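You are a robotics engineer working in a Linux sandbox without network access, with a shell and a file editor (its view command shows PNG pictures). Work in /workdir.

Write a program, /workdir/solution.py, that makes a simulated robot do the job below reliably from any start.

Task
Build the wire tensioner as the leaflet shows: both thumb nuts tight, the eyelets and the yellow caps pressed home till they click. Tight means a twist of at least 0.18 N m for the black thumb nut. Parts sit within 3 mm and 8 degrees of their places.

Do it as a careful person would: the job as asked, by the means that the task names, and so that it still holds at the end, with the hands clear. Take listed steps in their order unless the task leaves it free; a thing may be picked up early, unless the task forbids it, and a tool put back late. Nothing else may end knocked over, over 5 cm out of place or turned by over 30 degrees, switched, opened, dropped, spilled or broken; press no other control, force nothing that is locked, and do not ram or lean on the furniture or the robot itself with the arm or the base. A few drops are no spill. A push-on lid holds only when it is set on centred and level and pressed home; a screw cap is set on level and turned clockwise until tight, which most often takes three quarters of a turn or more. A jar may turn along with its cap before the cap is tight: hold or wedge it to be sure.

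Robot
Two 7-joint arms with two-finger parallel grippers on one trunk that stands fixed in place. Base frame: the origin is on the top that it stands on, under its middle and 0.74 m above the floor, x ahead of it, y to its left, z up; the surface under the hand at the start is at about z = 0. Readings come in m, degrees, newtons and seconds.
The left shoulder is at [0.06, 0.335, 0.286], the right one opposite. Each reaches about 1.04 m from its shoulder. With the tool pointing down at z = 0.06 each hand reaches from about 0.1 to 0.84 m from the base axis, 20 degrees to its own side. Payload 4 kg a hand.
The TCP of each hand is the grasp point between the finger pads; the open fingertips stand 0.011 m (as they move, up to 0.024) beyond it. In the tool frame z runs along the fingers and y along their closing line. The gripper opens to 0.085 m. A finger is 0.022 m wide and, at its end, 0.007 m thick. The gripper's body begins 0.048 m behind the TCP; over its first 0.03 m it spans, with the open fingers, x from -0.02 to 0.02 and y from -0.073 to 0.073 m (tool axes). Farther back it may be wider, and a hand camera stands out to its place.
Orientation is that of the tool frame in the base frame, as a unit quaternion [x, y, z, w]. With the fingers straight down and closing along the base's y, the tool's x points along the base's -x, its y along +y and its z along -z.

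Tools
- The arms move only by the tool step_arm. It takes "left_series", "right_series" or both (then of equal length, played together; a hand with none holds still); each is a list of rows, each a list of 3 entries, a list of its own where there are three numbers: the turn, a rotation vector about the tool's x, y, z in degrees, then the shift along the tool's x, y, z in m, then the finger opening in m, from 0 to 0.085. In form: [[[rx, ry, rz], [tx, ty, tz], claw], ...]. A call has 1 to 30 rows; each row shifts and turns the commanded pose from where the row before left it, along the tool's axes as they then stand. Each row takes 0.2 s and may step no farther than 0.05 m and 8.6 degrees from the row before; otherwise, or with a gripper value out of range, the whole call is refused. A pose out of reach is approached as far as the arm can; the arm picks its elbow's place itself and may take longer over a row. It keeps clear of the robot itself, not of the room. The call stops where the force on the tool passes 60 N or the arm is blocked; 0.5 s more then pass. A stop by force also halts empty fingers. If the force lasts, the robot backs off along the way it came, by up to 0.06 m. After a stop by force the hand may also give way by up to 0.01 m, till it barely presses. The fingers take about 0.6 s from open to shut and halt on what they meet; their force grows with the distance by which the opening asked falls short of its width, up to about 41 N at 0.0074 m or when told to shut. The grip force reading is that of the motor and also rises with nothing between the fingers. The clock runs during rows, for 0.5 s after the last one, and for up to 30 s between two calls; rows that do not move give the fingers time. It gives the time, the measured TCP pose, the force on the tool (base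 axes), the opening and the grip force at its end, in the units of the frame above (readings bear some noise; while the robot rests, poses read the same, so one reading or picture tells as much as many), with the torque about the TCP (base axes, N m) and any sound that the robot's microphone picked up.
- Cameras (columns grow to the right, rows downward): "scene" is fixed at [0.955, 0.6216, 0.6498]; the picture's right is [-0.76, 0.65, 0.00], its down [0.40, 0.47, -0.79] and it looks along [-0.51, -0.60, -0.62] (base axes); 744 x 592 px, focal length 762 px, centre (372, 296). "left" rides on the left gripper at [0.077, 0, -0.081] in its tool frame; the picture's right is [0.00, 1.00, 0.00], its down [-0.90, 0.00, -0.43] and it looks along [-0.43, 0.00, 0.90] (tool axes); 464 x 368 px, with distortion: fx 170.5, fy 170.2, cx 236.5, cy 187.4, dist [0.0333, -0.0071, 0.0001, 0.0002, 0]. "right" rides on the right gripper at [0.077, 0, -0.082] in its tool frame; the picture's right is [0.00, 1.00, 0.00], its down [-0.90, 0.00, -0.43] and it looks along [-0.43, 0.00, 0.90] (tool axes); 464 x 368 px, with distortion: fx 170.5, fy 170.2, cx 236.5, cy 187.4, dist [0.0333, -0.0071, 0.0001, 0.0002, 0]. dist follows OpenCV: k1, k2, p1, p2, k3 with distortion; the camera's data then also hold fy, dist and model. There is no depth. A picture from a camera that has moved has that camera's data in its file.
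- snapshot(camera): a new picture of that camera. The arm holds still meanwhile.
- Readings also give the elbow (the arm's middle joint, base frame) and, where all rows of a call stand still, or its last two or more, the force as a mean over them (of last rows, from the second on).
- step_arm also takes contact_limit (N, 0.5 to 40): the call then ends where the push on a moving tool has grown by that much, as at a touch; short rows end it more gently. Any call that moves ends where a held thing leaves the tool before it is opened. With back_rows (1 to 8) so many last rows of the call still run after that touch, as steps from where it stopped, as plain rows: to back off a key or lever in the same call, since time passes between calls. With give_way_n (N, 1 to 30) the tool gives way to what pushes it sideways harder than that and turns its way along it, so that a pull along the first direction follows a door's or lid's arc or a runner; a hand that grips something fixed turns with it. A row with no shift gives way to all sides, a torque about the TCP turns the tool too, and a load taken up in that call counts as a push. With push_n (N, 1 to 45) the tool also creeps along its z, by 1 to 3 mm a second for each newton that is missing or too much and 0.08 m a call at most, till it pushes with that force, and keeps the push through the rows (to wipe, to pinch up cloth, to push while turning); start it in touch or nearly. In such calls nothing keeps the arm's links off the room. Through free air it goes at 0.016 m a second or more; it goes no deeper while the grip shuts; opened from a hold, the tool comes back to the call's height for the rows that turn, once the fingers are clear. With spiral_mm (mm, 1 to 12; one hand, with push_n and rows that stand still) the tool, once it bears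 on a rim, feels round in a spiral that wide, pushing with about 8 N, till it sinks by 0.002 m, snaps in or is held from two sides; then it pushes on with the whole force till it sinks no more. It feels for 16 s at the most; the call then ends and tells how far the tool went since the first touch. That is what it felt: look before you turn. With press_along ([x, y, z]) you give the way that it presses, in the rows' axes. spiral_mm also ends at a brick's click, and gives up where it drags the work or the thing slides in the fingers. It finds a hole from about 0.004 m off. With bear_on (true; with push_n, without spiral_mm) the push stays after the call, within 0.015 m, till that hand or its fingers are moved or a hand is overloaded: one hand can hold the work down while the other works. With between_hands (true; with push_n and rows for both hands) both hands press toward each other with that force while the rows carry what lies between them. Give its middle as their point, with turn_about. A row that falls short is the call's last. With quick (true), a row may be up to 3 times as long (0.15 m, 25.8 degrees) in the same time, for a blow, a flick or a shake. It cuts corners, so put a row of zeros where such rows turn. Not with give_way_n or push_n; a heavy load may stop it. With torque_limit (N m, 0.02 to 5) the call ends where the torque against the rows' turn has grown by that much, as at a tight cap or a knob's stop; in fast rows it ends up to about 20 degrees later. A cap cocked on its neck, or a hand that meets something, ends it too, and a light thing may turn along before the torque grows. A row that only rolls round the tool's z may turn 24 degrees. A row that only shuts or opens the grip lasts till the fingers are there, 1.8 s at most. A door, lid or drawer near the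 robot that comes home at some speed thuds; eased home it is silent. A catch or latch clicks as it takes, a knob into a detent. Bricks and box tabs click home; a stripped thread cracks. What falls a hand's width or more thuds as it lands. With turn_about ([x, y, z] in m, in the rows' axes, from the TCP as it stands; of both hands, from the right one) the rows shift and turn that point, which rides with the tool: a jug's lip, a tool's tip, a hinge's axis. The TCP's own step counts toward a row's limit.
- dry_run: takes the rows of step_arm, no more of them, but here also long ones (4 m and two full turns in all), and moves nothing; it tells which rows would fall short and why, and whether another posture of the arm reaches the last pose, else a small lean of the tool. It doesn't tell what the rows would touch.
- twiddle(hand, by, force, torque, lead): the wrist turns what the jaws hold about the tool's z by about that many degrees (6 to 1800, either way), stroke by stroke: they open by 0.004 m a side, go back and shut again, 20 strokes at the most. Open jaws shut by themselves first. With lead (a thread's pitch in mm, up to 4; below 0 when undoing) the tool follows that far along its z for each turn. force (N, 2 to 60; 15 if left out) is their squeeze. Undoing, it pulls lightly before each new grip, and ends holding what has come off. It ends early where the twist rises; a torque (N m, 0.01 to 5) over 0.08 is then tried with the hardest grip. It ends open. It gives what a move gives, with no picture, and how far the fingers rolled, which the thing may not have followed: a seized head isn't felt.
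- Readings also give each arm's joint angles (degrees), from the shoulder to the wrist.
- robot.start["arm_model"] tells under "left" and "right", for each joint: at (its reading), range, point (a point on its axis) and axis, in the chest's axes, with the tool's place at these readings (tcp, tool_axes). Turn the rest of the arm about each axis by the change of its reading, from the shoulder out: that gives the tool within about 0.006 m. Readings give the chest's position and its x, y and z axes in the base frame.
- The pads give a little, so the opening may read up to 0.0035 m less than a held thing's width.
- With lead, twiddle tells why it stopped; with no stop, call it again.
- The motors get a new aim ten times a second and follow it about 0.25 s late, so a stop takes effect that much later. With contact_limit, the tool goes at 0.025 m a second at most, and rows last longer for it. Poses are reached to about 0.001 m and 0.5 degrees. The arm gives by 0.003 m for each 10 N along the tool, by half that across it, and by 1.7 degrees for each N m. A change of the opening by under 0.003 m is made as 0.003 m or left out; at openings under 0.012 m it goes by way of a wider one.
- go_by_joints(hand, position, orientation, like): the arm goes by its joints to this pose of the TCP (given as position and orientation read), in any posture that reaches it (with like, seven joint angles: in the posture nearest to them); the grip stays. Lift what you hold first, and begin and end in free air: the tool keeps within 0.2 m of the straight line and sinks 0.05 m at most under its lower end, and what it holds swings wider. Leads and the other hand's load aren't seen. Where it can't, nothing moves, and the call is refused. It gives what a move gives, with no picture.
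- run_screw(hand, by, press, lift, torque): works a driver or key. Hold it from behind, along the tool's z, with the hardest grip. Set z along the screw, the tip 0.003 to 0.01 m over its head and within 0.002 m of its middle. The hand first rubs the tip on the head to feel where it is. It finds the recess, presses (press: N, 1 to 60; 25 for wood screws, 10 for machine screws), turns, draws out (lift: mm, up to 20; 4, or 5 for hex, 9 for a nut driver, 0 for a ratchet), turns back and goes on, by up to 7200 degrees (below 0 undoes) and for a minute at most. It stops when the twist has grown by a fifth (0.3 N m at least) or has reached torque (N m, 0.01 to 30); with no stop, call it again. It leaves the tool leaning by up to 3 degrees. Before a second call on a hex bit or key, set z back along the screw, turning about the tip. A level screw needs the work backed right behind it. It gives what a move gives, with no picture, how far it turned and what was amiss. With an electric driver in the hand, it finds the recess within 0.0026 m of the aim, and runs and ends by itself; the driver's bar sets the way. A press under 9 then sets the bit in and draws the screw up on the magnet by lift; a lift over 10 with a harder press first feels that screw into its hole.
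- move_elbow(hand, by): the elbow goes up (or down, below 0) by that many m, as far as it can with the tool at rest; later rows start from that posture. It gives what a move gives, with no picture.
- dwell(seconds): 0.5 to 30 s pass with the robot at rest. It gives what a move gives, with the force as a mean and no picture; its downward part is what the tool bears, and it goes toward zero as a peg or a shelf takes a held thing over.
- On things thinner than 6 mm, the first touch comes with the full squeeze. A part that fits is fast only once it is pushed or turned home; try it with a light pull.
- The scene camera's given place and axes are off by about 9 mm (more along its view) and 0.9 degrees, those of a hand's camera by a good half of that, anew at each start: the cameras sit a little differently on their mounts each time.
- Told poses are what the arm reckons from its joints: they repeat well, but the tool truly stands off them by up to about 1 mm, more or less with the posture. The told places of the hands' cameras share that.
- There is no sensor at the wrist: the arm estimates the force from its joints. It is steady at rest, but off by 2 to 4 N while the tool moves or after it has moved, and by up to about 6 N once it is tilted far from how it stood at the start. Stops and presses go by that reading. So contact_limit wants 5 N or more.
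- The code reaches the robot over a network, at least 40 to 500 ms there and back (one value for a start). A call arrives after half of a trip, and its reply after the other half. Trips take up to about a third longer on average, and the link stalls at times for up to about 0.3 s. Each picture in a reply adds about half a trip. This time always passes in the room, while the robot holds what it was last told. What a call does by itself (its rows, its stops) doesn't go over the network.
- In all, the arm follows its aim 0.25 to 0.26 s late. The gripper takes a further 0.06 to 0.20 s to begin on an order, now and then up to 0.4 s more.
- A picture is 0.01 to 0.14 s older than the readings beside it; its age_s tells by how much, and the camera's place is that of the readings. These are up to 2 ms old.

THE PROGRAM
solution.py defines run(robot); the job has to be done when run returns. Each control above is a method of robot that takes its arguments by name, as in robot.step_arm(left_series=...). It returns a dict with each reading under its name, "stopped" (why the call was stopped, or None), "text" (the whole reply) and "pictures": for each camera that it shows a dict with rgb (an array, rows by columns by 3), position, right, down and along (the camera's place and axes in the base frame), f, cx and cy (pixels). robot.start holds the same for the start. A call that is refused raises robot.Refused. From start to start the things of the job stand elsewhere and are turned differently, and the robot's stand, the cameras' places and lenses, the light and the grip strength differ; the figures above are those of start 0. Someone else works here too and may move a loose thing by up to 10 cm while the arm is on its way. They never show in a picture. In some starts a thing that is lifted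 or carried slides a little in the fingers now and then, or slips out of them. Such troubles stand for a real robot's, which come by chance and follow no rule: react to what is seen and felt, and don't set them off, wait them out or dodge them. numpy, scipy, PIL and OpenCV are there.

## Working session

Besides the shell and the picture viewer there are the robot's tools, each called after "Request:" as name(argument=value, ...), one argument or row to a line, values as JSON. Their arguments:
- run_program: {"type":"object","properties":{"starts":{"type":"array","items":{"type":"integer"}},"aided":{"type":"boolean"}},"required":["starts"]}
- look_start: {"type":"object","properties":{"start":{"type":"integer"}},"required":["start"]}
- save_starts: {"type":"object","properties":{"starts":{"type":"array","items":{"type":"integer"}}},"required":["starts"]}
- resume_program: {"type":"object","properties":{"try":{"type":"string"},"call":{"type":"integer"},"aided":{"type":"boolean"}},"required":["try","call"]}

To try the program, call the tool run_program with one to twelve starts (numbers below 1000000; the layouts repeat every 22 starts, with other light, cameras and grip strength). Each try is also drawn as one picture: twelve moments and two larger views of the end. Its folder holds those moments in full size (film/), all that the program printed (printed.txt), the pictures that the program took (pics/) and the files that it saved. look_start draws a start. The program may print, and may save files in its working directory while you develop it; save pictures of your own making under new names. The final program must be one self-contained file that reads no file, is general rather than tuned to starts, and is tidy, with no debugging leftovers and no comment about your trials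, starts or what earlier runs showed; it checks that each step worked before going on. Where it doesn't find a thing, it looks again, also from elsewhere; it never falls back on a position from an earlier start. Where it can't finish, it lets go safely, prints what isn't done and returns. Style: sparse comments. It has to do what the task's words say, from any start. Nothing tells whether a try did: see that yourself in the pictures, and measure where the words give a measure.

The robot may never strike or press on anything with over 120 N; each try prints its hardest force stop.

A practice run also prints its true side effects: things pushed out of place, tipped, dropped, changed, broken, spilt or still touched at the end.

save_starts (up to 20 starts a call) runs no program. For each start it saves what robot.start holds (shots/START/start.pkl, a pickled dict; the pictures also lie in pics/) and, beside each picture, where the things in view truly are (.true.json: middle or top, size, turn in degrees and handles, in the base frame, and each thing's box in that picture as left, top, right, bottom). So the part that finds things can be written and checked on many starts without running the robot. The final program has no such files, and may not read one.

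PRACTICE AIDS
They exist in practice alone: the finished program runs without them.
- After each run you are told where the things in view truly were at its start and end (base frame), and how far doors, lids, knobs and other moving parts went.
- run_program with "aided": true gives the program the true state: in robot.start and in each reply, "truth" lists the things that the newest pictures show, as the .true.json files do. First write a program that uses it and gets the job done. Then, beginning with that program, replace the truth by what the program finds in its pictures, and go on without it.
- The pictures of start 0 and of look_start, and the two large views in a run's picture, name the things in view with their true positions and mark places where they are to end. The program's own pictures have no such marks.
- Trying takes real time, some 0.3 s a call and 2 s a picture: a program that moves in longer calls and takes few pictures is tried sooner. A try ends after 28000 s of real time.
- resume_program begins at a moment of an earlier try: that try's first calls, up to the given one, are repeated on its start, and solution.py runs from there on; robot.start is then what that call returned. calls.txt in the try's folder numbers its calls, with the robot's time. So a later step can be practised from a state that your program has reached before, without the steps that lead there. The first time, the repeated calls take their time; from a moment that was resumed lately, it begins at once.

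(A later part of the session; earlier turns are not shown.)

View /workdir/v/a.png

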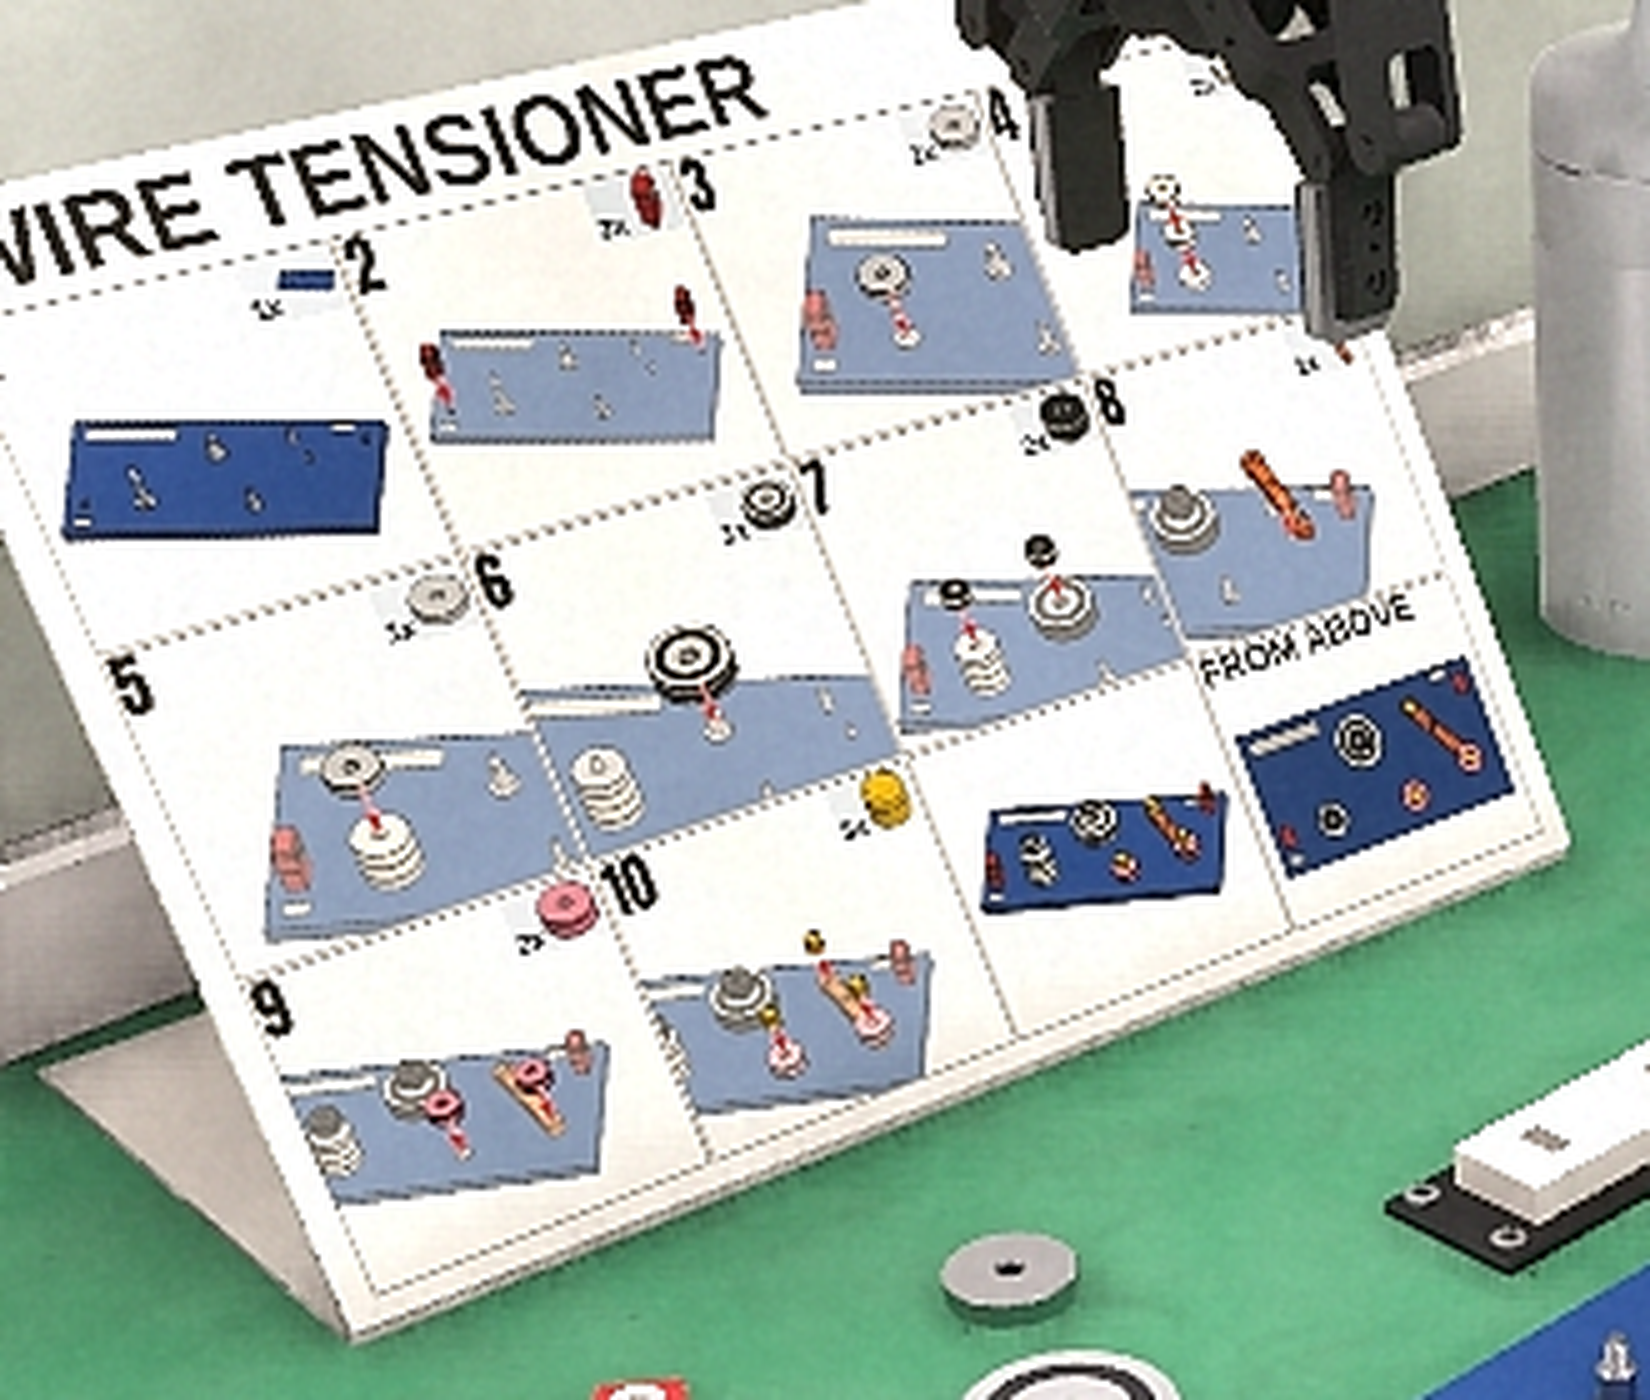

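```bash
cd /workdir; cat > xl.py <<'E'
import numpy as np, time, pickle
from scipy.spatial.transform import Rotation as Rot
DOWN=np.diag([-1.,1,-1])
def rz(a): return Rot.from_euler('z',a,degrees=True).as_matrix()
def ry(a): return Rot.from_euler('y',a,degrees=True).as_matrix()
def rx(a): return Rot.from_euler('x',a,degrees=True).as_matrix()
class X:
    def __init__(s,robot):
        s.r=robot; s.last=robot.start; s.claw={'left':.085,'right':.085}; s.shots=[]
    def pose(s,h):
        return np.array(s.last[h+'_position']),Rot.from_quat(s.last[h+'_orientation']).as_matrix()
    def rows(s,h,p,R,claw,step=.045,ang=8,frm=None):
        p0,R0=frm or s.pose(h)
        rv=Rot.from_matrix(R0.T@R).as_rotvec()
        n=max(1,int(np.ceil(max(np.linalg.norm(p-p0)/step,np.degrees(np.linalg.norm(rv))/ang))))
        out=[];Rc=R0
        for i in range(n):
            out.append([np.degrees(rv/n).tolist(),(Rc.T@(p-p0)/n).tolist(),claw])
            Rc=Rc@Rot.from_rotvec(rv/n).as_matrix()
        return out
    def move(s,h,p,R=None,claw=None,step=.045,ang=8,**k):
        p=np.array(p,float)
        if R is None: R=s.pose(h)[1]
        if claw is not None: s.claw[h]=claw
        rows=s.rows(h,p,R,s.claw[h],step,ang)
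        while rows:
            s.last=s.r.step_arm(**{h+'_series':rows[:30]},**k); rows=rows[30:]
            if s.last['stopped']: print('STOP',s.last['stopped']); break
        q,Q=s.pose(h)
        print('move',h,p.round(4),'err',((q-p)*1e3).round(1),np.degrees(Rot.from_matrix(Q@R.T).as_rotvec()).round(2),'F',s.last[h+'_ft_force'],'J',s.last[h+'_joint angles'],'t',s.last['time'])
        return s.last
    def snap(s,c,tag=''):
        r=s.r.snapshot(camera=c); s.shots.append((tag,c,dict(r['pictures'][c]),{k:v for k,v in r.items() if k!='pictures'})); return r
    def save(s): pickle.dump(s.shots,open('shots.pkl','wb'))
E
cat > e1.py <<'E'
def run(robot):
    x=X(robot)
    print([m for m in dir(robot) if not m.startswith('_')])
    t=time.time()
    r=x.move('left',[.45,.06,.25],DOWN)
    print(time.time()-t, list(r), list(r['pictures']))
    print(r['text'])
    t=time.time(); r=x.snap('left'); print(time.time()-t, r['text'])
    print(robot.dry_run(left_series=[[[0,0,0],[-.6,0,0],.085]])['text'])
    print(robot.dry_run(left_series=[[[0,0,0],[.42,0,0.2],.085]])['text'])
    print(robot.dry_run(left_series=[[[0,0,90],[0,0,0],.085]]))
    print(robot.dry_run(left_series=[[[0,0,-90],[0,0,0],.085]])['text'])
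    x.move('right',[.3,-.35,.35],DOWN)
    R=DOWN@ry(25)
    x.move('left',[.45,.06,.15],R);x.snap('left','plate')
    x.move('left',[.55,.06,.07],DOWN);x.snap('left','post')
    x.move('left',[.45,.22,.08],DOWN)
    x.move('left',[.427,.222,.03],DOWN);x.snap('left','eyelet')
    x.move('left',[.427,.222,.03],DOWN,claw=0);x.snap('left','closed')
    x.move('left',[.427,.222,.1],DOWN,claw=.085)
    x.move('left',[.25,.168,.1],DOWN)
    x.move('left',[.2,.168,.05],DOWN);x.snap('left','arm')
    x.snap('scene')
    x.save()
E
cat xl.py e1.py > solution.py
```

```text
(no output)
```

Request:
run_program(
  starts=[11],
  aided=true,
)

```text
start 11: the program ran to its end; ended at 20 s after 21 calls; force stops 0; side effects: none; picture: runs/004_start11/film.png
truly, at the start (base frame, m): tensioner plate middle [0.45, 0.055, 0.029], turned 180.0 degrees; steel pressure disc middle [0.514, -0.15, 0.004], turned -68.0 degrees; white wiper pad middle [0.675, 0.058, 0.005], turned -124.0 degrees; white wiper pad middle [0.66, -0.077, 0.005], turned -31.0 degrees; steel pressure disc middle [0.698, 0.207, 0.004], turned -180.0 degrees; tension wheel middle [0.554, -0.077, 0.008], turned -6.0 degrees; orange dancer arm middle [0.16, 0.168, 0.016], turned -150.0 degrees; pink guide pulley middle [0.251, 0.094, 0.006], turned -50.0 degrees; pink guide pulley middle [0.194, 0.001, 0.006], turned -73.0 degrees; black thumb nut middle [0.754, 0.009, 0.008], turned 72.0 degrees; black thumb nut middle [0.822, 0.099, 0.008], turned -39.0 degrees; yellow retaining cap middle [0.25, -0.058, 0.007], turned -165.0 degrees; yellow retaining cap middle [0.33, 0.24, 0.007], turned 75.0 degrees; yellow retaining cap middle [0.39, 0.157, 0.007], turned -174.0 degrees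; red wire eyelet middle [0.427, 0.222, 0.007], turned 111.0 degrees; red wire eyelet middle [0.627, -0.156, 0.007], turned 51.0 degrees
truly, at the end (base frame, m): tensioner plate middle [0.45, 0.055, 0.029], turned 180.0 degrees; steel pressure disc middle [0.514, -0.15, 0.004], turned -68.0 degrees; white wiper pad middle [0.675, 0.058, 0.005], turned -124.0 degrees; white wiper pad middle [0.66, -0.077, 0.005], turned -31.0 degrees; steel pressure disc middle [0.698, 0.207, 0.004], turned -180.0 degrees; tension wheel middle [0.554, -0.077, 0.008], turned -6.0 degrees; orange dancer arm middle [0.16, 0.168, 0.016], turned -150.0 degrees; pink guide pulley middle [0.251, 0.094, 0.006], turned -50.0 degrees; pink guide pulley middle [0.194, 0.001, 0.006], turned -73.0 degrees; black thumb nut middle [0.754, 0.009, 0.008], turned 72.0 degrees; black thumb nut middle [0.822, 0.099, 0.008], turned -39.0 degrees; yellow retaining cap middle [0.25, -0.058, 0.007], turned -165.0 degrees; yellow retaining cap middle [0.33, 0.24, 0.007], turned 75.0 degrees; yellow retaining cap middle [0.39, 0.157, 0.007], turned -174.0 degrees; red wire eyelet middle [0.427, 0.226, 0.007], turned 109.0 degrees; red wire eyelet middle [0.627, -0.156, 0.007], turned 51.0 degrees
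{'name': 'pink guide pulley', 'centre': [0.194, 0.001, 0.006], 'size': [0.032, 0.032, 0.012], 'yaw': -73.0, 'tilt': 0, 'foot_top_z': [0.0, 0.012]}, {'name': 'black thumb nut', 'centre': [0.754, 0.009, 0.008], 'size': [0.026, 0.026, 0.016], 'yaw': 72.0, 'tilt': 0, 'foot_top_z': [0.0, 0.016]}, {'name': 'black thumb nut', 'centre': [0.822, 0.099, 0.008], 'size': [0.026, 0.026, 0.016], 'yaw': -39.0, 'tilt': 0, 'foot_top_z': [0.0, 0.016]}, {'name': 'yellow retaining cap', 'centre': [0.25, -0.058, 0.007], 'size': [0.016, 0.016, 0.014], 'yaw': -165.0, 'tilt': 0, 'foot_top_z': [0.0, 0.014]}, {'name': 'yellow retaining cap', 'centre': [0.33, 0.24, 0.007], 'size': [0.016, 0.016, 0.014], 'yaw': 75.0, 'tilt': 0, 'foot_top_z': [0.0, 0.014]}, {'name': 'yellow retaining cap', 'centre': [0.39, 0.157, 0.007], 'size': [0.016, 0.016, 0.014], 'yaw': -174.0, 'tilt': 0, 'foot_top_z': [0.0, 0.014]}, {'name': 'red wire eyelet', 'centre': [0.427, 0.222, 0.007], 'size': [0.013, 0.022, 0.04], 'yaw': 111.0, 'tilt': 90, 'foot_top_z': [0.0, 0.013]}, {'name': 'red wire eyelet', 'centre': [0.627, -0.156, 0.007], 'size': [0.013, 0.022, 0.04], 'yaw': 51.0, 'tilt': 90, 'foot_top_z': [0.0, 0.013]}], 'pictures': {}}
every row is in reach
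move right [ 0.3  -0.35  0.35] err [-0.5  0.   0.5] [0.   0.   0.11] F [2.5, 0.0, 0.3] J [32.8, -12.5, 29.3, 107.9, 6.2, 83.1, 175.3] t 5.9
move left [0.45 0.06 0.15] err [-0.4 -0.2 -0.9] [0.   0.41 0.  ] F [-1.9, 1.0, 1.2] J [1.0, 63.6, -66.1, 68.6, 34.2, 92.7, 120.6] t 7.3
move left [0.55 0.06 0.07] err [ 0.9 -1.3  0.2] [ 0.11 -0.11  0.11] F [-0.8, 1.3, 1.5] J [1.5, 62.3, -58.9, 78.3, 54.3, 69.3, 114.7] t 9.6
move left [0.45 0.22 0.08] err [0.5 0.  0.2] [ 0.   -0.11  0.11] F [-0.1, 0.1, 0.2] J [-23.6, 50.8, -63.9, 110.9, 56.1, 57.0, 112.4] t 12.0
move left [0.427 0.222 0.03 ] err [ 0.   0.2 -0.8] [ 0.11 -0.11  0.  ] F [-1.1, -0.3, 1.1] J [-20.7, 53.5, -57.6, 117.4, 64.2, 49.1, 104.0] t 13.0
move left [0.427 0.222 0.03 ] err [ 0.2 -0.5  2.3] [0.23 0.   0.  ] F [-1.1, 1.4, 5.6] J [-20.7, 53.3, -58.0, 117.0, 63.4, 49.6, 104.6] t 14.4
move left [0.427 0.222 0.1  ] err [-0.5  0.4 -2.3] [-0.46  0.11  0.  ] F [-1.8, 0.5, 0.5] J [-26.4, 47.9, -67.2, 114.4, 54.0, 57.0, 111.8] t 16.0
move left [0.25  0.168 0.1  ] err [ 0.3  0.9 -0.5] [ 0.11 -0.23  0.  ] F [-0.3, 0.5, 1.2] J [-10.4, 33.9, -69.8, 137.2, 51.4, 42.4, 81.5] t 17.8
move left [0.2   0.168 0.05 ] err [ 8.  -0.4  8.5] [-0.11  0.34 -0.34] F [-0.7, 1.7, 0.9] J [0.5, 43.1, -68.5, 145.0, 71.2, 41.9, 52.7] t 19.3
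```

```bash
cd /workdir; ls runs/004_start11 runs/004_start11/pics | head -40; cat runs/004_start11/calls.txt | cut -c1-200 | head -30; cut -c1-700 runs/004_start11/printed.txt | head -60
```

```text
runs/004_start11:
calls.txt
film
film.png
pics
printed.txt
shots.pkl
solution.py

runs/004_start11/pics:
000_left.json
000_left.png
000_right.json
000_right.png
000_scene.json
000_scene.png
002_left.json
002_left.png
010_left.json
010_left.png
012_left.json
012_left.png
016_left.json
016_left.png
018_left.json
018_left.png
023_left.json
023_left.png
024_scene.json
024_scene.png
1 2.3 s step_arm
2 2.4 s snapshot
3 2.5 s dry_run
4 2.6 s dry_run
5 2.7 s dry_run
6 2.8 s dry_run
7 5.9 s step_arm
8 7.3 s step_arm
9 7.4 s snapshot
10 9.6 s step_arm
11 9.7 s snapshot
12 12.0 s step_arm
13 13.0 s step_arm
14 13.1 s snapshot
15 14.4 s step_arm
16 14.5 s snapshot
17 16.0 s step_arm
18 17.8 s step_arm
19 19.3 s step_arm
20 19.4 s snapshot
21 19.5 s snapshot
['Refused', 'start']
move left [0.45 0.06 0.25] err [-0.1  1.3  0.6] [ 0.   -0.11 -0.11] F [-0.5, 1.1, -0.3] J [-2.9, 43.1, -71.5, 83.4, 40.9, 82.4, 111.1] t 2.3
1.703660011291504 ['stopped', 'text', 'time', 'left_position', 'left_orientation', 'left_ft_force', 'left_wrist_torque', 'left_opening', 'left_grasp_force', 'left_joint angles', 'left_elbow', 'right_position', 'right_orientation', 'right_ft_force', 'right_wrist_torque', 'right_opening', 'right_grasp_force', 'right_joint angles', 'right_elbow', "left joints allow a turn about the tool's z of", 'chest position', 'chest axes', 'truth', 'pictures'] []
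time: 2.3
left_position: [0.4499, 0.0613, 0.2506]
left_orientation: [0.001, 1.0, 0.0, 0.001]
left_ft_force: [-0.5, 1.1, -0.3]
left_wrist_torque: [-0.26, -0.08, 0.06]
left_opening: 0.0851
left_grasp_force: 0.1
left_joint angles: [-2.9, 43.1, -71.5, 83.4, 40.9, 82.4, 111.1]
left_elbow: [0.3421, 0.3539, 0.5971]
right_position: [0.4439, -0.1187, 0.278]
right_orientation: [-0.001, 1.0, -0.001, 0.001]
right_ft_force: [0.1, -0.2, -0.1]
right_wrist_torque: [-0.01, -0.02, -0.01]
right_opening: 0.0851
right_grasp_force: 0.0
right_joint angles: [4.2, 23.3, -36.0, 87.5, 14.1, 73.9, 138.2]
right_elbow: [0.2232, -0.3248, 0.6738]
left joints allow a turn about the tool's z of: [80.0, -330.0]
chest position: [0.0, 0.0001, 0.2858]
chest axes: [[1.0, 0.0, 0.0], [0.0, 1.0, 0.0], [0.0, 0.0, 1.0]]
0.6185824871063232 taken
left hand would fall short: row 1 (row 1: joint 4 at its end (1 is at the shoulder); short by 0.361 m and 0.0 degrees; no clear posture reaches the last pose from here)
left hand would fall short: row 1 (row 1: the arm would meet the robot's body; short by 0.026 m and 0.0 degrees; no clear posture reaches the last pose from here)
{'stopped': None, 'text': 'every row is in reach', 'every row is in reach': '', 'truth': [{'name': 'tensioner plate', 'centre': [0.45, 0.055, 0.029], 'size': [0.3, 0.15, 0.058], 'yaw': 180.0, 'tilt': 0, 'foot_top_z': [0.0, 0.059]}, {'name': 'steel pressure disc', 'centre': [0.514, -0.15, 0.004], 'size': [0.036, 0.036, 0.008], 'yaw': -68.0, 'tilt': 0, 'foot_top_z': [0.0, 0.008]}, {'name': 'white wiper pad', 'centre': [0.675, 0.058, 0.005], 'size': [0.036, 0.036, 0.01], 'yaw': -124.0, 'tilt': 0, 'foot_top_z': [0.0, 0.01]}, {'name': 'white wiper pad', 'centre': [0.66, -0.077, 0.005], 'size': [0.036, 0.036, 0.01], 'yaw': -31.0, 'tilt': 0, 'foot_top_z':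 [0.0, 0.01]}, {'name': 'steel pressure disc
every row is in reach
move right [ 0.3  -0.35  0.35] err [-0.5  0.   0.5] [0.   0.   0.11] F [2.5, 0.0, 0.3] J [32.8, -12.5, 29.3, 107.9, 6.2, 83.1, 175.3] t 5.9
move left [0.45 0.06 0.15] err [-0.4 -0.2 -0.9] [0.   0.41 0.  ] F [-1.9, 1.0, 1.2] J [1.0, 63.6, -66.1, 68.6, 34.2, 92.7, 120.6] t 7.3
move left [0.55 0.06 0.07] err [ 0.9 -1.3  0.2] [ 0.11 -0.11  0.11] F [-0.8, 1.3, 1.5] J [1.5, 62.3, -58.9, 78.3, 54.3, 69.3, 114.7] t 9.6
move left [0.45 0.22 0.08] err [0.5 0.  0.2] [ 0.   -0.11  0.11] F [-0.1, 0.1, 0.2] J [-23.6, 50.8, -63.9, 110.9, 56.1, 57.0, 112.4] t 12.0
move left [0.427 0.222 0.03 ] err [ 0.   0.2 -0.8] [ 0.11 -0.11  0.  ] F [-1.1, -0.3, 1.1] J [-20.7, 53.5, -57.6, 117.4, 64.2, 49.1, 104.0] t 13.0
move left [0.427 0.222 0.03 ] err [ 0.2 -0.5  2.3] [0.23 0.   0.  ] F [-1.1, 1.4, 5.6] J [-20.7, 53.3, -58.0, 117.0, 63.4, 49.6, 104.6] t 14.4
move left [0.427 0.222 0.1  ] err [-0.5  0.4 -2.3] [-0.46  0.11  0.  ] F [-1.8, 0.5, 0.5] J [-26.4, 47.9, -67.2, 114.4, 54.0, 57.0, 111.8] t 16.0
move left [0.25  0.168 0.1  ] err [ 0.3  0.9 -0.5] [ 0.11 -0.23  0.  ] F [-0.3, 0.5, 1.2] J [-10.4, 33.9, -69.8, 137.2, 51.4, 42.4, 81.5] t 17.8
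move left [0.2   0.168 0.05 ] err [ 8.  -0.4  8.5] [-0.11  0.34 -0.34] F [-0.7, 1.7, 0.9] J [0.5, 43.1, -68.5, 145.0, 71.2, 41.9, 52.7] t 19.3
```

```bash
cd /workdir; cat > mont.py <<'E'
import sys,cv2,numpy as np
def mont(ims,out,cols=3,scale=1.0):
    ims=[cv2.imread(i) if isinstance(i,str) else i for i in ims]
    h=max(i.shape[0] for i in ims); w=max(i.shape[1] for i in ims)
    rows=(len(ims)+cols-1)//cols
    W=np.zeros((rows*h,cols*w,3),np.uint8)
    for k,i in enumerate(ims): W[(k//cols)*h:(k//cols)*h+i.shape[0],(k%cols)*w:(k%cols)*w+i.shape[1]]=i
    if scale!=1: W=cv2.resize(W,None,fx=scale,fy=scale,interpolation=cv2.INTER_CUBIC if scale>1 else cv2.INTER_AREA)
    cv2.imwrite(out,W)
if __name__=='__main__':
    mont(sys.argv[4:],sys.argv[1],int(sys.argv[2]),float(sys.argv[3]))
E
python3 mont.py v/a.png 3 1.4 runs/004_start11/pics/0{02,10,12,16,18,23}_left.png
```

```text
(no output)
```

View /workdir/v/a.png

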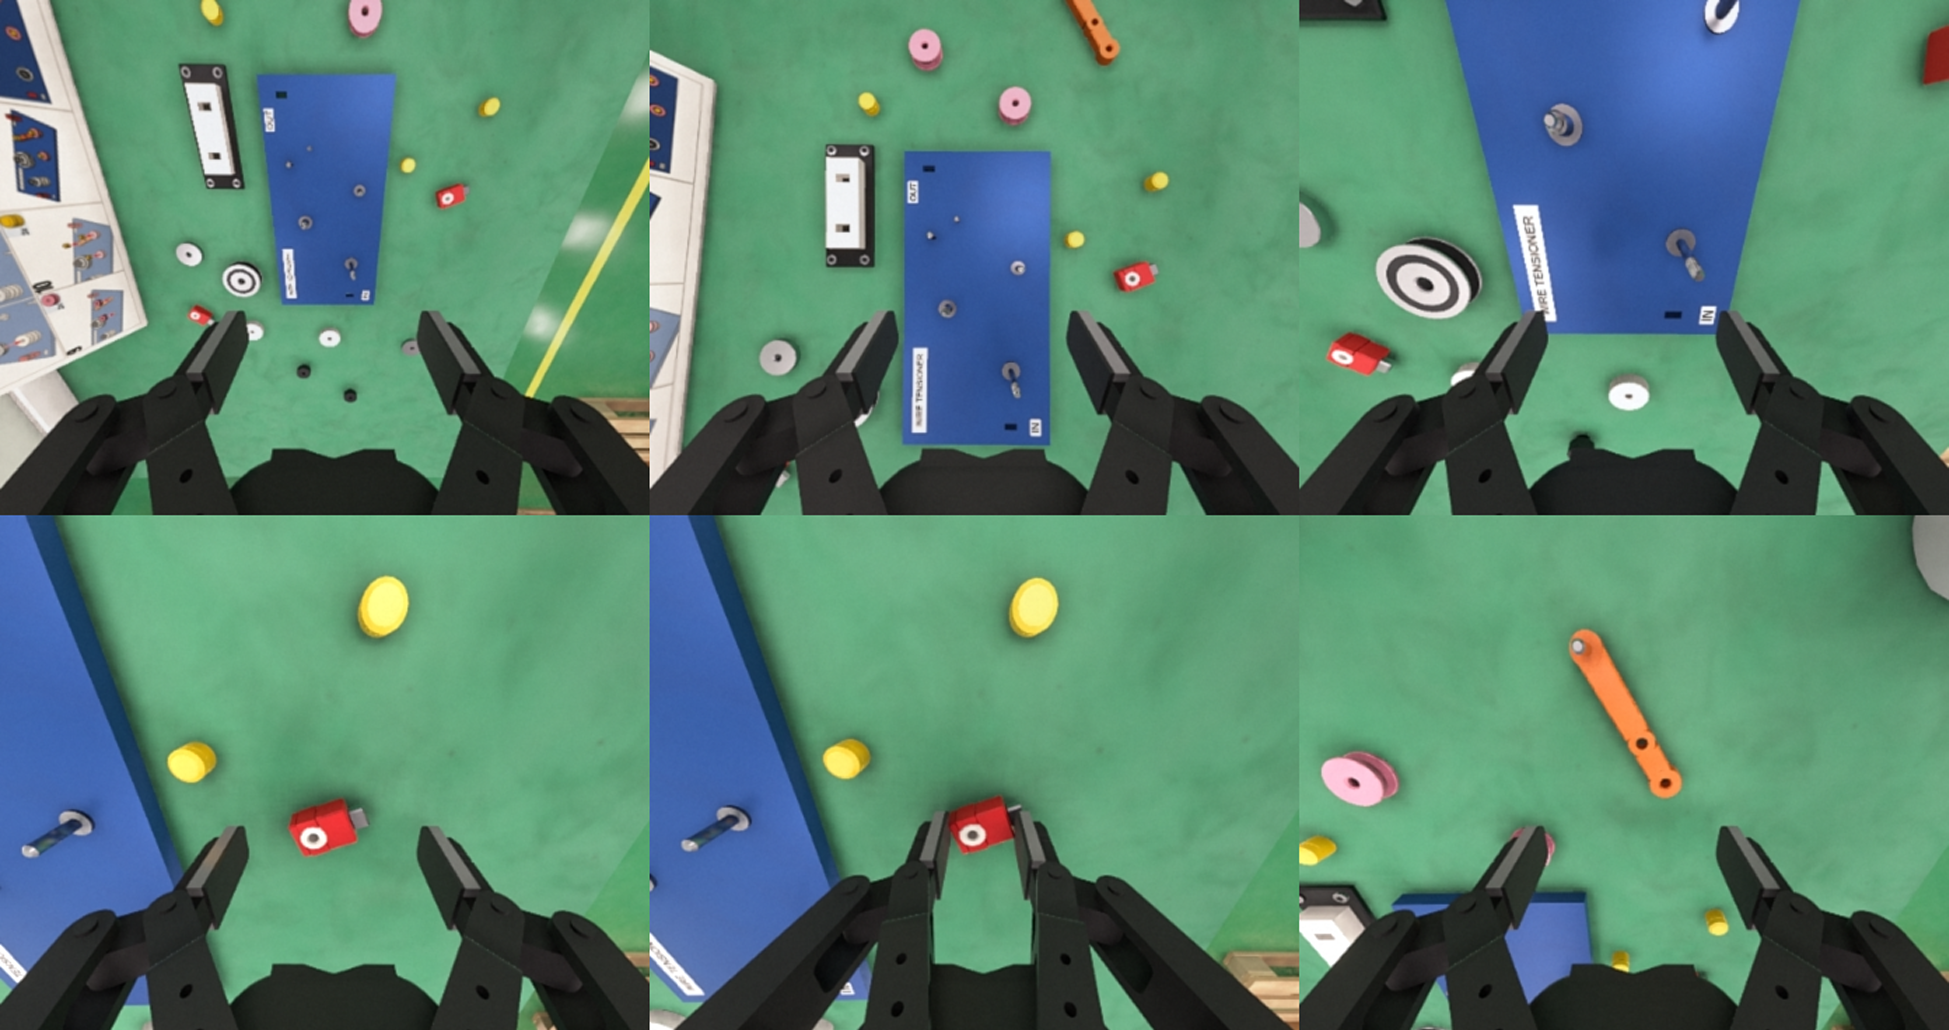

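```bash
cd /workdir; cat > xl.py <<'E'
import numpy as np, time, pickle
from scipy.spatial.transform import Rotation as Rot
DOWN=np.diag([-1.,1,-1])
def rz(a): return Rot.from_euler('z',a,degrees=True).as_matrix()
def ry(a): return Rot.from_euler('y',a,degrees=True).as_matrix()
def rx(a): return Rot.from_euler('x',a,degrees=True).as_matrix()
def skew(a): return np.array([[0,-a[2],a[1]],[a[2],0,-a[0]],[-a[1],a[0],0]])
class Kin:
    def __init__(s,m,chest):
        s.at=np.radians(m['at']); s.lo,s.hi=np.radians(np.array(m['range']).T)
        s.pt=np.array(m['point'])+chest; s.ax=np.array(m['axis']); s.ax/=np.linalg.norm(s.ax,axis=1)[:,None]
        s.tcp=np.array(m['tcp'])+chest; s.R=Rot.from_matrix(np.array(m['tool_axes']).T).as_matrix()
        s.K=np.array([skew(a) for a in s.ax]); s.K2=s.K@s.K
    def fk(s,q):
        q=np.atleast_2d(q); n=len(q); R=np.tile(np.eye(3),(n,1,1)); t=np.zeros((n,3)); P=np.empty((n,7,3)); A=np.empty((n,7,3))
        for i in range(7):
            d=(q[:,i]-s.at[i])[:,None,None]
            P[:,i]=R@s.pt[i]+t; A[:,i]=R@s.ax[i]
            R=R@(np.eye(3)+np.sin(d)*s.K[i]+(1-np.cos(d))*s.K2[i]); t=P[:,i]-R@s.pt[i]
        return R@s.tcp+t,R@s.R,P,A
    def ik(s,p,R,q,it=40):
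        q=np.atleast_2d(q).copy()
        for _ in range(it):
            c,C,P,A=s.fk(q)
            e=np.concatenate([p-c,.3*Rot.from_matrix(R@C.transpose(0,2,1)).as_rotvec()],1)
            J=np.concatenate([np.cross(A,c[:,None]-P),.3*A],2)
            dq=(J@np.linalg.solve(J.transpose(0,2,1)@J+1e-4*np.eye(6),e[...,None]))[...,0]
            dq/=np.maximum(1,np.abs(dq).max(1,keepdims=True)/.3)
            q=np.clip(q+dq,s.lo+.03,s.hi-.03)
        return q,np.linalg.norm(e,axis=1)
class X:
    def __init__(s,robot):
        s.r=robot; s.last=robot.start; s.claw={'left':.085,'right':.085}; s.shots=[]
        s.cmd={h:s.pose(h) for h in s.claw}
        if 'arm_model' in robot.start: s.kin={h:Kin(robot.start['arm_model'][h],np.array(robot.start['chest position'])) for h in s.claw}
    def pose(s,h):
        return np.array(s.last[h+'_position']),Rot.from_quat(s.last[h+'_orientation']).as_matrix()
    def q(s,h): return np.radians(s.last[h+'_joint angles'])
    def rows(s,h,p,R,claw,step=.045,ang=8):
        p0,R0=s.cmd[h]
        rv=Rot.from_matrix(R0.T@R).as_rotvec()
        n=max(1,int(np.ceil(max(np.linalg.norm(p-p0)/step,np.degrees(np.linalg.norm(rv))/ang))))
        out=[];Rc=R0
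        for i in range(n):
            out.append([np.degrees(rv/n).tolist(),(Rc.T@(p-p0)/n).tolist(),claw])
            Rc=Rc@Rot.from_rotvec(rv/n).as_matrix()
        return out
    def rep(s,w,h,p,R):
        q,Q=s.pose(h); l=s.last
        extra=[x for x in l['text'].split('\n') if not x.startswith(('left_','right_','time','chest','left joints','right joints'))]
        print(w,h,q.round(4),'err',((q-p)*1e3).round(1),np.degrees(Rot.from_matrix(Q@R.T).as_rotvec()).round(1),'F',l[h+'_ft_force'],'op',l[h+'_opening'],l[h+'_grasp_force'],'J',l[h+'_joint angles'],'t',l['time'],extra or '')
    def move(s,h,p=None,R=None,claw=None,step=.045,ang=8,**k):
        p=s.cmd[h][0] if p is None else np.array(p,float)
        if R is None: R=s.cmd[h][1]
        if claw is not None: s.claw[h]=claw
        rows=s.rows(h,p,R,s.claw[h],step,ang)
        s.cmd[h]=(p,R)
        while rows:
            s.last=s.r.step_arm(**{h+'_series':rows[:30]},**k); rows=rows[30:]
            if s.last['stopped']: s.cmd[h]=s.pose(h); break
        s.rep('move',h,p,R)
        return s.last
    def go(s,h,p,R,like=None):
        p=np.array(p,float); k={} if like is None else {'like':np.degrees(like).tolist()}
        try: s.last=s.r.go_by_joints(hand=h,position=p.tolist(),orientation=Rot.from_matrix(R).as_quat().tolist(),**k)
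        except s.r.Refused as e: print('REFUSED',e); return
        s.cmd[h]=(p,R); s.rep('go',h,p,R)
        if like is not None: print('   like',np.degrees(like).round(1))
    def snap(s,c,tag=''):
        r=s.r.snapshot(camera=c); s.shots.append((tag,c,dict(r['pictures'][c]),{k:v for k,v in s.last.items() if k not in('pictures','truth')})); return r
    def save(s): pickle.dump(s.shots,open('shots.pkl','wb'))
E
python3 - <<'E'
import pickle,numpy as np
from xl import *
st=pickle.load(open('shots/11/start.pkl','rb'))
print({k:v for k,v in st['pictures']['scene'].items() if k!='rgb'})
K={h:Kin(st['arm_model'][h],np.array(st['chest position'])) for h in('left','right')}
for h in K: print(h,K[h].fk(np.zeros(7))[2].round(4),K[h].fk(np.zeros(7))[3].round(3),K[h].fk(np.zeros(7))[0])
for J,p in [([-2.9, 43.1, -71.5, 83.4, 40.9, 82.4, 111.1],[0.4499, 0.0613, 0.2506]),([0.5, 43.1, -68.5, 145.0, 71.2, 41.9, 52.7],[.208,.1676,.0585]),([1.0, 63.6, -66.1, 68.6, 34.2, 92.7, 120.6],[.4496,.0598,.1491])]:
    print((K['left'].fk(np.radians(J))[0]-p)*1e3)
for s in range(0,40,1):
    st=pickle.load(open(f'shots/{s}/start.pkl','rb')); P=st['pictures']
    if s<6 or s>33: print(s,P['scene']['position'],P['scene']['f'],P['scene']['rgb'].shape,P['scene'].get('dist'),[(P[h]['f'],P[h]['cx'],P[h]['cy'],P[h]['dist'][0],P[h]['rgb'].shape) for h in K])
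E
```

```text
{'position': array([1.0664, 0.6112, 0.6056]), 'right': array([-0.6559,  0.7549,  0.    ]), 'down': array([ 0.4146,  0.3602, -0.8357]), 'along': array([-0.6308, -0.5481, -0.5493]), 'f': 798.6, 'cx': 372.0, 'cy': 296.0, 'age_s': 0.106}
left [[[0.06   0.3301 0.1575]
  [0.0601 0.3355 0.2858]
  [0.06   0.3418 0.4962]
  [0.06   0.3354 0.7066]
  [0.06   0.3291 0.915 ]
  [0.0599 0.3289 1.0209]
  [0.0599 0.3287 1.1883]]] [[[ 0.  0. -1.]
  [ 0.  1.  0.]
  [-0. -0.  1.]
  [ 0.  1.  0.]
  [-0. -0.  1.]
  [ 0.  1.  0.]
  [-0. -0.  1.]]] [[0.05989416 0.32872368 1.3304257 ]]
right [[[ 0.06   -0.3299  0.1575]
  [ 0.06   -0.3353  0.2858]
  [ 0.06   -0.3417  0.4962]
  [ 0.06   -0.3353  0.7066]
  [ 0.06   -0.329   0.915 ]
  [ 0.06   -0.3287  1.021 ]
  [ 0.06   -0.3286  1.1884]]] [[[ 0.  0.  1.]
  [-0.  1.  0.]
  [-0. -0. -1.]
  [-0.  1.  0.]
  [ 0.  0. -1.]
  [-0.  1.  0.]
  [ 0.  0. -1.]]] [[ 0.05992735 -0.32863369  1.3304741 ]]
[[ 0.14835945 -0.50950738 -0.07988205]]
[[ 0.13308179  0.20763685 -0.02407318]]
[[-0.30565992 -0.2548064  -0.25413941]]
0 [0.955  0.6216 0.6498] 762.4 (592, 744, 3) None [(170.5, 236.5, 187.4, np.float64(0.0333), (368, 464, 3)), (170.5, 236.5, 187.4, np.float64(0.0333), (368, 464, 3))]
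1 [-0.4195  1.031   1.4415] 813.3 (592, 744, 3) None [(170.5, 236.5, 187.4, np.float64(0.0333), (368, 464, 3)), (170.5, 236.5, 187.4, np.float64(0.0333), (368, 464, 3))]
2 [ 1.295  -0.4351  1.1072] 813.3 (592, 744, 3) None [(170.5, 236.5, 187.4, np.float64(0.0333), (368, 464, 3)), (170.5, 236.5, 187.4, np.float64(0.0333), (368, 464, 3))]
3 [ 0.0047 -0.1438  1.0048] 659.6 (592, 744, 3) None [(170.5, 236.5, 187.4, np.float64(0.0333), (368, 464, 3)), (170.5, 236.5, 187.4, np.float64(0.0333), (368, 464, 3))]
4 [-0.0759 -0.4237  0.8877] 665.4 (592, 744, 3) None [(170.5, 236.5, 187.4, np.float64(0.0333), (368, 464, 3)), (170.5, 236.5, 187.4, np.float64(0.0333), (368, 464, 3))]
5 [ 0.0703 -0.1164  0.9881] 738.6 (592, 744, 3) None [(170.5, 236.5, 187.4, np.float64(0.0333), (368, 464, 3)), (170.5, 236.5, 187.4, np.float64(0.0333), (368, 464, 3))]
34 [-0.1309 -0.4654  0.9213] 665.0 (592, 744, 3) None [(170.5, 236.5, 187.4, np.float64(0.0333), (368, 464, 3)), (170.5, 236.5, 187.4, np.float64(0.0333), (368, 464, 3))]
35 [-0.9358  1.314   1.2705] 813.3 (592, 744, 3) None [(170.5, 236.5, 187.4, np.float64(0.0333), (368, 464, 3)), (170.5, 236.5, 187.4, np.float64(0.0333), (368, 464, 3))]
36 [-0.1139 -0.3188  0.8227] 813.3 (592, 744, 3) None [(170.5, 236.5, 187.4, np.float64(0.0333), (368, 464, 3)), (170.5, 236.5, 187.4, np.float64(0.0333), (368, 464, 3))]
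37 [-0.3634 -0.4326  1.1332] 770.5 (592, 744, 3) None [(170.5, 236.5, 187.4, np.float64(0.0333), (368, 464, 3)), (170.5, 236.5, 187.4, np.float64(0.0333), (368, 464, 3))]
38 [0.9561 0.637  0.6635] 697.6 (592, 744, 3) None [(170.5, 236.5, 187.4, np.float64(0.0333), (368, 464, 3)), (170.5, 236.5, 187.4, np.float64(0.0333), (368, 464, 3))]
39 [ 1.0395 -0.4791  0.8058] 682.3 (592, 744, 3) None [(170.5, 236.5, 187.4, np.float64(0.0333), (368, 464, 3)), (170.5, 236.5, 187.4, np.float64(0.0333), (368, 464, 3))]
```

```bash
cd /workdir; python3 - <<'E'
import pickle,numpy as np
st=pickle.load(open('shots/11/start.pkl','rb')); c=st['pictures']['scene']
def ray(u,v): return c['along']+c['right']*(u-c['cx'])/c['f']+c['down']*(v-c['cy'])/c['f']
for u,v in[(71,298),(313,202),(8,244),(508,205),(335,160),(680,297)]:
    d=ray(u,v); print(u,v,(c['position']-d*c['position'][2]/d[2]).round(3))
E
cat > e2.py <<'E'
CAMP=np.array([.077,0,-.081]); CAMR=np.array([[0,1,0],[-.9025,0,-.431],[-.431,0,.9025]]).T
def lookpose(eye,target,down):
    z=np.array(target,float)-eye; z/=np.linalg.norm(z); xx=np.cross(down,z); xx/=np.linalg.norm(xx)
    R=Rot.from_matrix(np.array([xx,np.cross(z,xx),z]).T@CAMR.T).as_matrix()
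    return np.array(eye)-R@CAMP,R
def best(x,h,p,R):
    k=x.kin[h]; q0=x.q(h); rng=np.random.default_rng(0)
    q,e=k.ik(np.array(p),R,np.vstack([q0,q0+rng.normal(0,.6,(60,7))]),60)
    P=k.fk(q)[2]
    c=np.abs(q-q0).sum(1)*.05-P[:,3,2]+1000*(e>1e-4)
    return q[c.argmin()]
def go(x,h,p,R): x.go(h,p,R,best(x,h,p,R))
def run(robot):
    x=X(robot)
    T=robot.start['truth']
    a=np.array([.70,-.21,0]); b=np.array([.29,-.19,0])
    u=(b-a)/np.linalg.norm(b-a); n=np.cross([0,0,1.],u); n*= -1 if n[1]>0 else 1
    up=n*.5+np.array([0,0,.866]); out=-n*.866+np.array([0,0,.5])
    go(x,'left',[.35,.35,.3],DOWN)
    for s,t in[(.37,.06),(.27,.06),(.16,.06),(.16,.22),(.37,.15),(.37,.23)]:
        c=a+u*s+up*t
        p,R=lookpose(c+out*.145+up*.02,c,-u)
        R2=R
        go(x,'right',p,R); x.snap('right','leaf')
    go(x,'right',[.3,-.12,.3],DOWN)
    go(x,'right',[.25,-.4,.4],DOWN)
    for p,R in [([.45,.06,.12],DOWN@ry(25)),([.45,.06,.12],rz(90)@DOWN@ry(25)),([.45,.06,.12],rz(-90)@DOWN@ry(25)),([.45,.06,.12],rz(180)@DOWN@ry(25))]:
        go(x,'left',p,R); x.snap('left','plate')
    for c in [(.57,.07),(.46,.04),(.37,.04),(.33,.03)]:
        for yaw in (0,-90):
            go(x,'left',[c[0],c[1],.08],rz(yaw)@DOWN); x.snap('left','plate')
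    for c in [(.6,.1),(.5,.06),(.4,.05)]:
        p,R=lookpose(np.array([c[0],.22,.13]),[c[0],.06,.03],[0,0,-1.]); 
        go(x,'left',p+[0,0,.02],R); x.snap('left','plate')
    go(x,'left',[.4,.2,.3],DOWN)
    for e in [(.25,.1,.3),(.2,.25,.2)]:
        p,R=lookpose(np.array(e),[0,0,.1],[0,0,-1.]); go(x,'left',p,R); x.snap('left','mast')
    x.snap('scene')
    x.save()
E
cat xl.py e2.py > solution.py
```

```text
71 298 [ 0.646 -0.302  0.   ]
313 202 [ 0.219 -0.257  0.   ]
8 244 [ 0.627 -0.509  0.   ]
508 205 [ 0.013 -0.003  0.   ]
335 160 [ 0.068 -0.348  0.   ]
680 297 [0.094 0.329 0.   ]
```

```bash
cd /workdir; sed -i 's/a=np.array(\[.70,-.21,0\]); b=np.array(\[.29,-.19,0\])/a=np.array([.640,-.302,0]); b=np.array([.219,-.257,0])/; s/up=n\*.5+np.array(\[0,0,.866\]); out=-n\*.866+np.array(\[0,0,.5\])/up=n*.574+np.array([0,0,.819]); out=-n*.819+np.array([0,0,.574])/' e2.py; cat xl.py e2.py > solution.py
```

```text
(no output)
```

Request:
run_program(
  starts=[11],
  aided=true,
)

```text
start 11: the program ran to its end; ended at 106 s after 51 calls; force stops 0; side effects: none; picture: runs/005_start11/film.png
truly, at the start (base frame, m): tensioner plate middle [0.45, 0.055, 0.029], turned 180.0 degrees; steel pressure disc middle [0.514, -0.15, 0.004], turned -68.0 degrees; white wiper pad middle [0.675, 0.058, 0.005], turned -124.0 degrees; white wiper pad middle [0.66, -0.077, 0.005], turned -31.0 degrees; steel pressure disc middle [0.698, 0.207, 0.004], turned -180.0 degrees; tension wheel middle [0.554, -0.077, 0.008], turned -6.0 degrees; orange dancer arm middle [0.16, 0.168, 0.016], turned -150.0 degrees; pink guide pulley middle [0.251, 0.094, 0.006], turned -50.0 degrees; pink guide pulley middle [0.194, 0.001, 0.006], turned -73.0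 degrees; black thumb nut middle [0.754, 0.009, 0.008], turned 72.0 degrees; black thumb nut middle [0.822, 0.099, 0.008], turned -39.0 degrees; yellow retaining cap middle [0.25, -0.058, 0.007], turned -165.0 degrees; yellow retaining cap middle [0.33, 0.24, 0.007], turned 75.0 degrees; yellow retaining cap middle [0.39, 0.157, 0.007], turned -174.0 degrees; red wire eyelet middle [0.427, 0.222, 0.007], turned 111.0 degrees; red wire eyelet middle [0.627, -0.156, 0.007], turned 51.0 degrees
truly, at the end (base frame, m): tensioner plate middle [0.45, 0.055, 0.029], turned 180.0 degrees; steel pressure disc middle [0.514, -0.15, 0.004], turned -68.0 degrees; white wiper pad middle [0.675, 0.058, 0.005], turned -124.0 degrees; white wiper pad middle [0.66, -0.077, 0.005], turned -31.0 degrees; steel pressure disc middle [0.698, 0.207, 0.004], turned -180.0 degrees; tension wheel middle [0.554, -0.077, 0.008], turned -6.0 degrees; orange dancer arm middle [0.16, 0.168, 0.016], turned -150.0 degrees; pink guide pulley middle [0.251, 0.094, 0.006], turned -50.0 degrees; pink guide pulley middle [0.194, 0.001, 0.006], turned -73.0 degrees; black thumb nut middle [0.754, 0.009, 0.008], turned 72.0 degrees; black thumb nut middle [0.822, 0.099, 0.008], turned -39.0 degrees; yellow retaining cap middle [0.25, -0.058, 0.007], turned -165.0 degrees; yellow retaining cap middle [0.33, 0.24, 0.007], turned 75.0 degrees; yellow retaining cap middle [0.39, 0.157, 0.007], turned -174.0 degrees; red wire eyelet middle [0.42, 0.219, 0.007], turned 154.0 degrees; red wire eyelet middle [0.627, -0.156, 0.007], turned 51.0 degrees
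58.4 ['stops so far: 1']
   like [  26.3   41.1  -15.3   94.1 -166.3  -46.6  -47.5]
go left [0.4602 0.0397 0.0797] err [ 0.2 -0.3 -0.3] [-0.1  0.1 -0.2] F [-0.4, 0.6, 1.1] op 0.0851 0.0 J [23.6, 41.8, -19.7, 94.0, -162.4, -47.3, 39.5] t 63.7 ['stops so far: 1']
   like [  25.8   41.2  -16.1   94.1 -165.5  -46.8   41.9]
go left [0.3698 0.0397 0.0796] err [-0.2 -0.3 -0.4] [ 0.  -0.2  0.2] F [0.6, 0.5, -0.1] op 0.0851 0.1 J [29.6, 35.3, -19.7, 108.3, -161.9, -39.4, -60.2] t 69.7 ['stops so far: 1']
   like [  29.5   35.2  -19.5  108.2 -162.4  -39.5  -59.4]
go left [0.3705 0.0403 0.0799] err [ 0.5  0.3 -0.1] [-0.1  0.2 -0.2] F [-0.7, 0.4, 0.9] op 0.0851 0.0 J [26.8, 35.9, -23.3, 108.1, -159.3, -40.2, 28.0] t 75.1 ['stops so far: 1']
   like [  29.1   35.3  -20.2  108.2 -161.8  -39.6   30. ]
go left [0.3301 0.0299 0.08  ] err [ 0.1 -0.1  0. ] [ 0.1 -0.1  0.2] F [0.5, -0.3, 1.1] op 0.0851 0.0 J [32.6, 33.8, -21.8, 112.1, -160.2, -37.8, -67.1] t 80.8 ['stops so far: 1']
   like [  33.    33.6  -21.   112.2 -161.   -37.6  -66.1]
go left [0.3301 0.0301 0.0799] err [ 0.1  0.1 -0.1] [-0.1  0.2  0.3] F [-1.2, 1.4, 0.5] op 0.0851 0.1 J [30.5, 34.3, -24.5, 112.0, -158.1, -38.2, 21.0] t 86.1 ['stops so far: 1']
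   like [  32.4   33.8  -22.   112.1 -160.1  -37.7   23.1]
go left [0.6001 0.1485 0.0639] err [ 0.1  0.3 -0.5] [0.2 0.1 0.1] F [-1.1, -1.2, 1.5] op 0.0851 0.0 J [-15.3, 77.4, -3.8, 75.6, -72.5, 87.4, 152.8] t 93.7 ['stops so far: 1']
   like [-14.1  77.3  -1.7  75.5 -74.1  89.  153.3]
go left [0.5005 0.1483 0.0649] err [0.5 0.1 0.5] [ 0.1 -0.   0.3] F [-1.7, -2.1, 1.8] op 0.0851 0.0 J [-18.1, 73.0, -2.9, 97.1, -71.6, 83.8, 169.6] t 95.6 ['stops so far: 1']
   like [-1.600e+01  7.300e+01  1.000e-01  9.690e+01 -7.310e+01  8.640e+01
  1.703e+02]
go left [0.4    0.1477 0.065 ] err [ 0.  -0.5  0.6] [-0.   0.1  0.1] F [-1.4, -2.1, 1.3] op 0.0851 0.0 J [-47.8, 82.7, -36.0, 113.7, -45.6, 47.8, 164.7] t 98.3 ['stops so far: 1']
   like [-41.2  78.3 -26.7 113.8 -54.8  56.1 173.3]
go left [0.3997 0.1997 0.3   ] err [-0.3 -0.3  0. ] [ 0.  -0.1  0.2] F [-0.5, 1.9, 1.7] op 0.0851 0.1 J [-7.9, 11.2, -34.6, 97.6, 6.7, 73.2, 151.7] t 102.4 ['stops so far: 1']
   like [ -7.   11.1 -33.4  97.5   6.4  73.3 152.3]
go left [0.1897 0.0762 0.2089] err [-0.2  0.2  0. ] [-0.  -0.2 -0.1] F [-2.7, 0.1, 2.1] op 0.0851 0.1 J [0.9, 53.4, -26.8, 108.3, -30.9, 84.2, 150.4] t 105.1 ['stops so far: 1']
   like [  2.5  52.8 -24.3 108.3 -32.   85.3 152. ]
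REFUSED it found no way there; nothing moved
```

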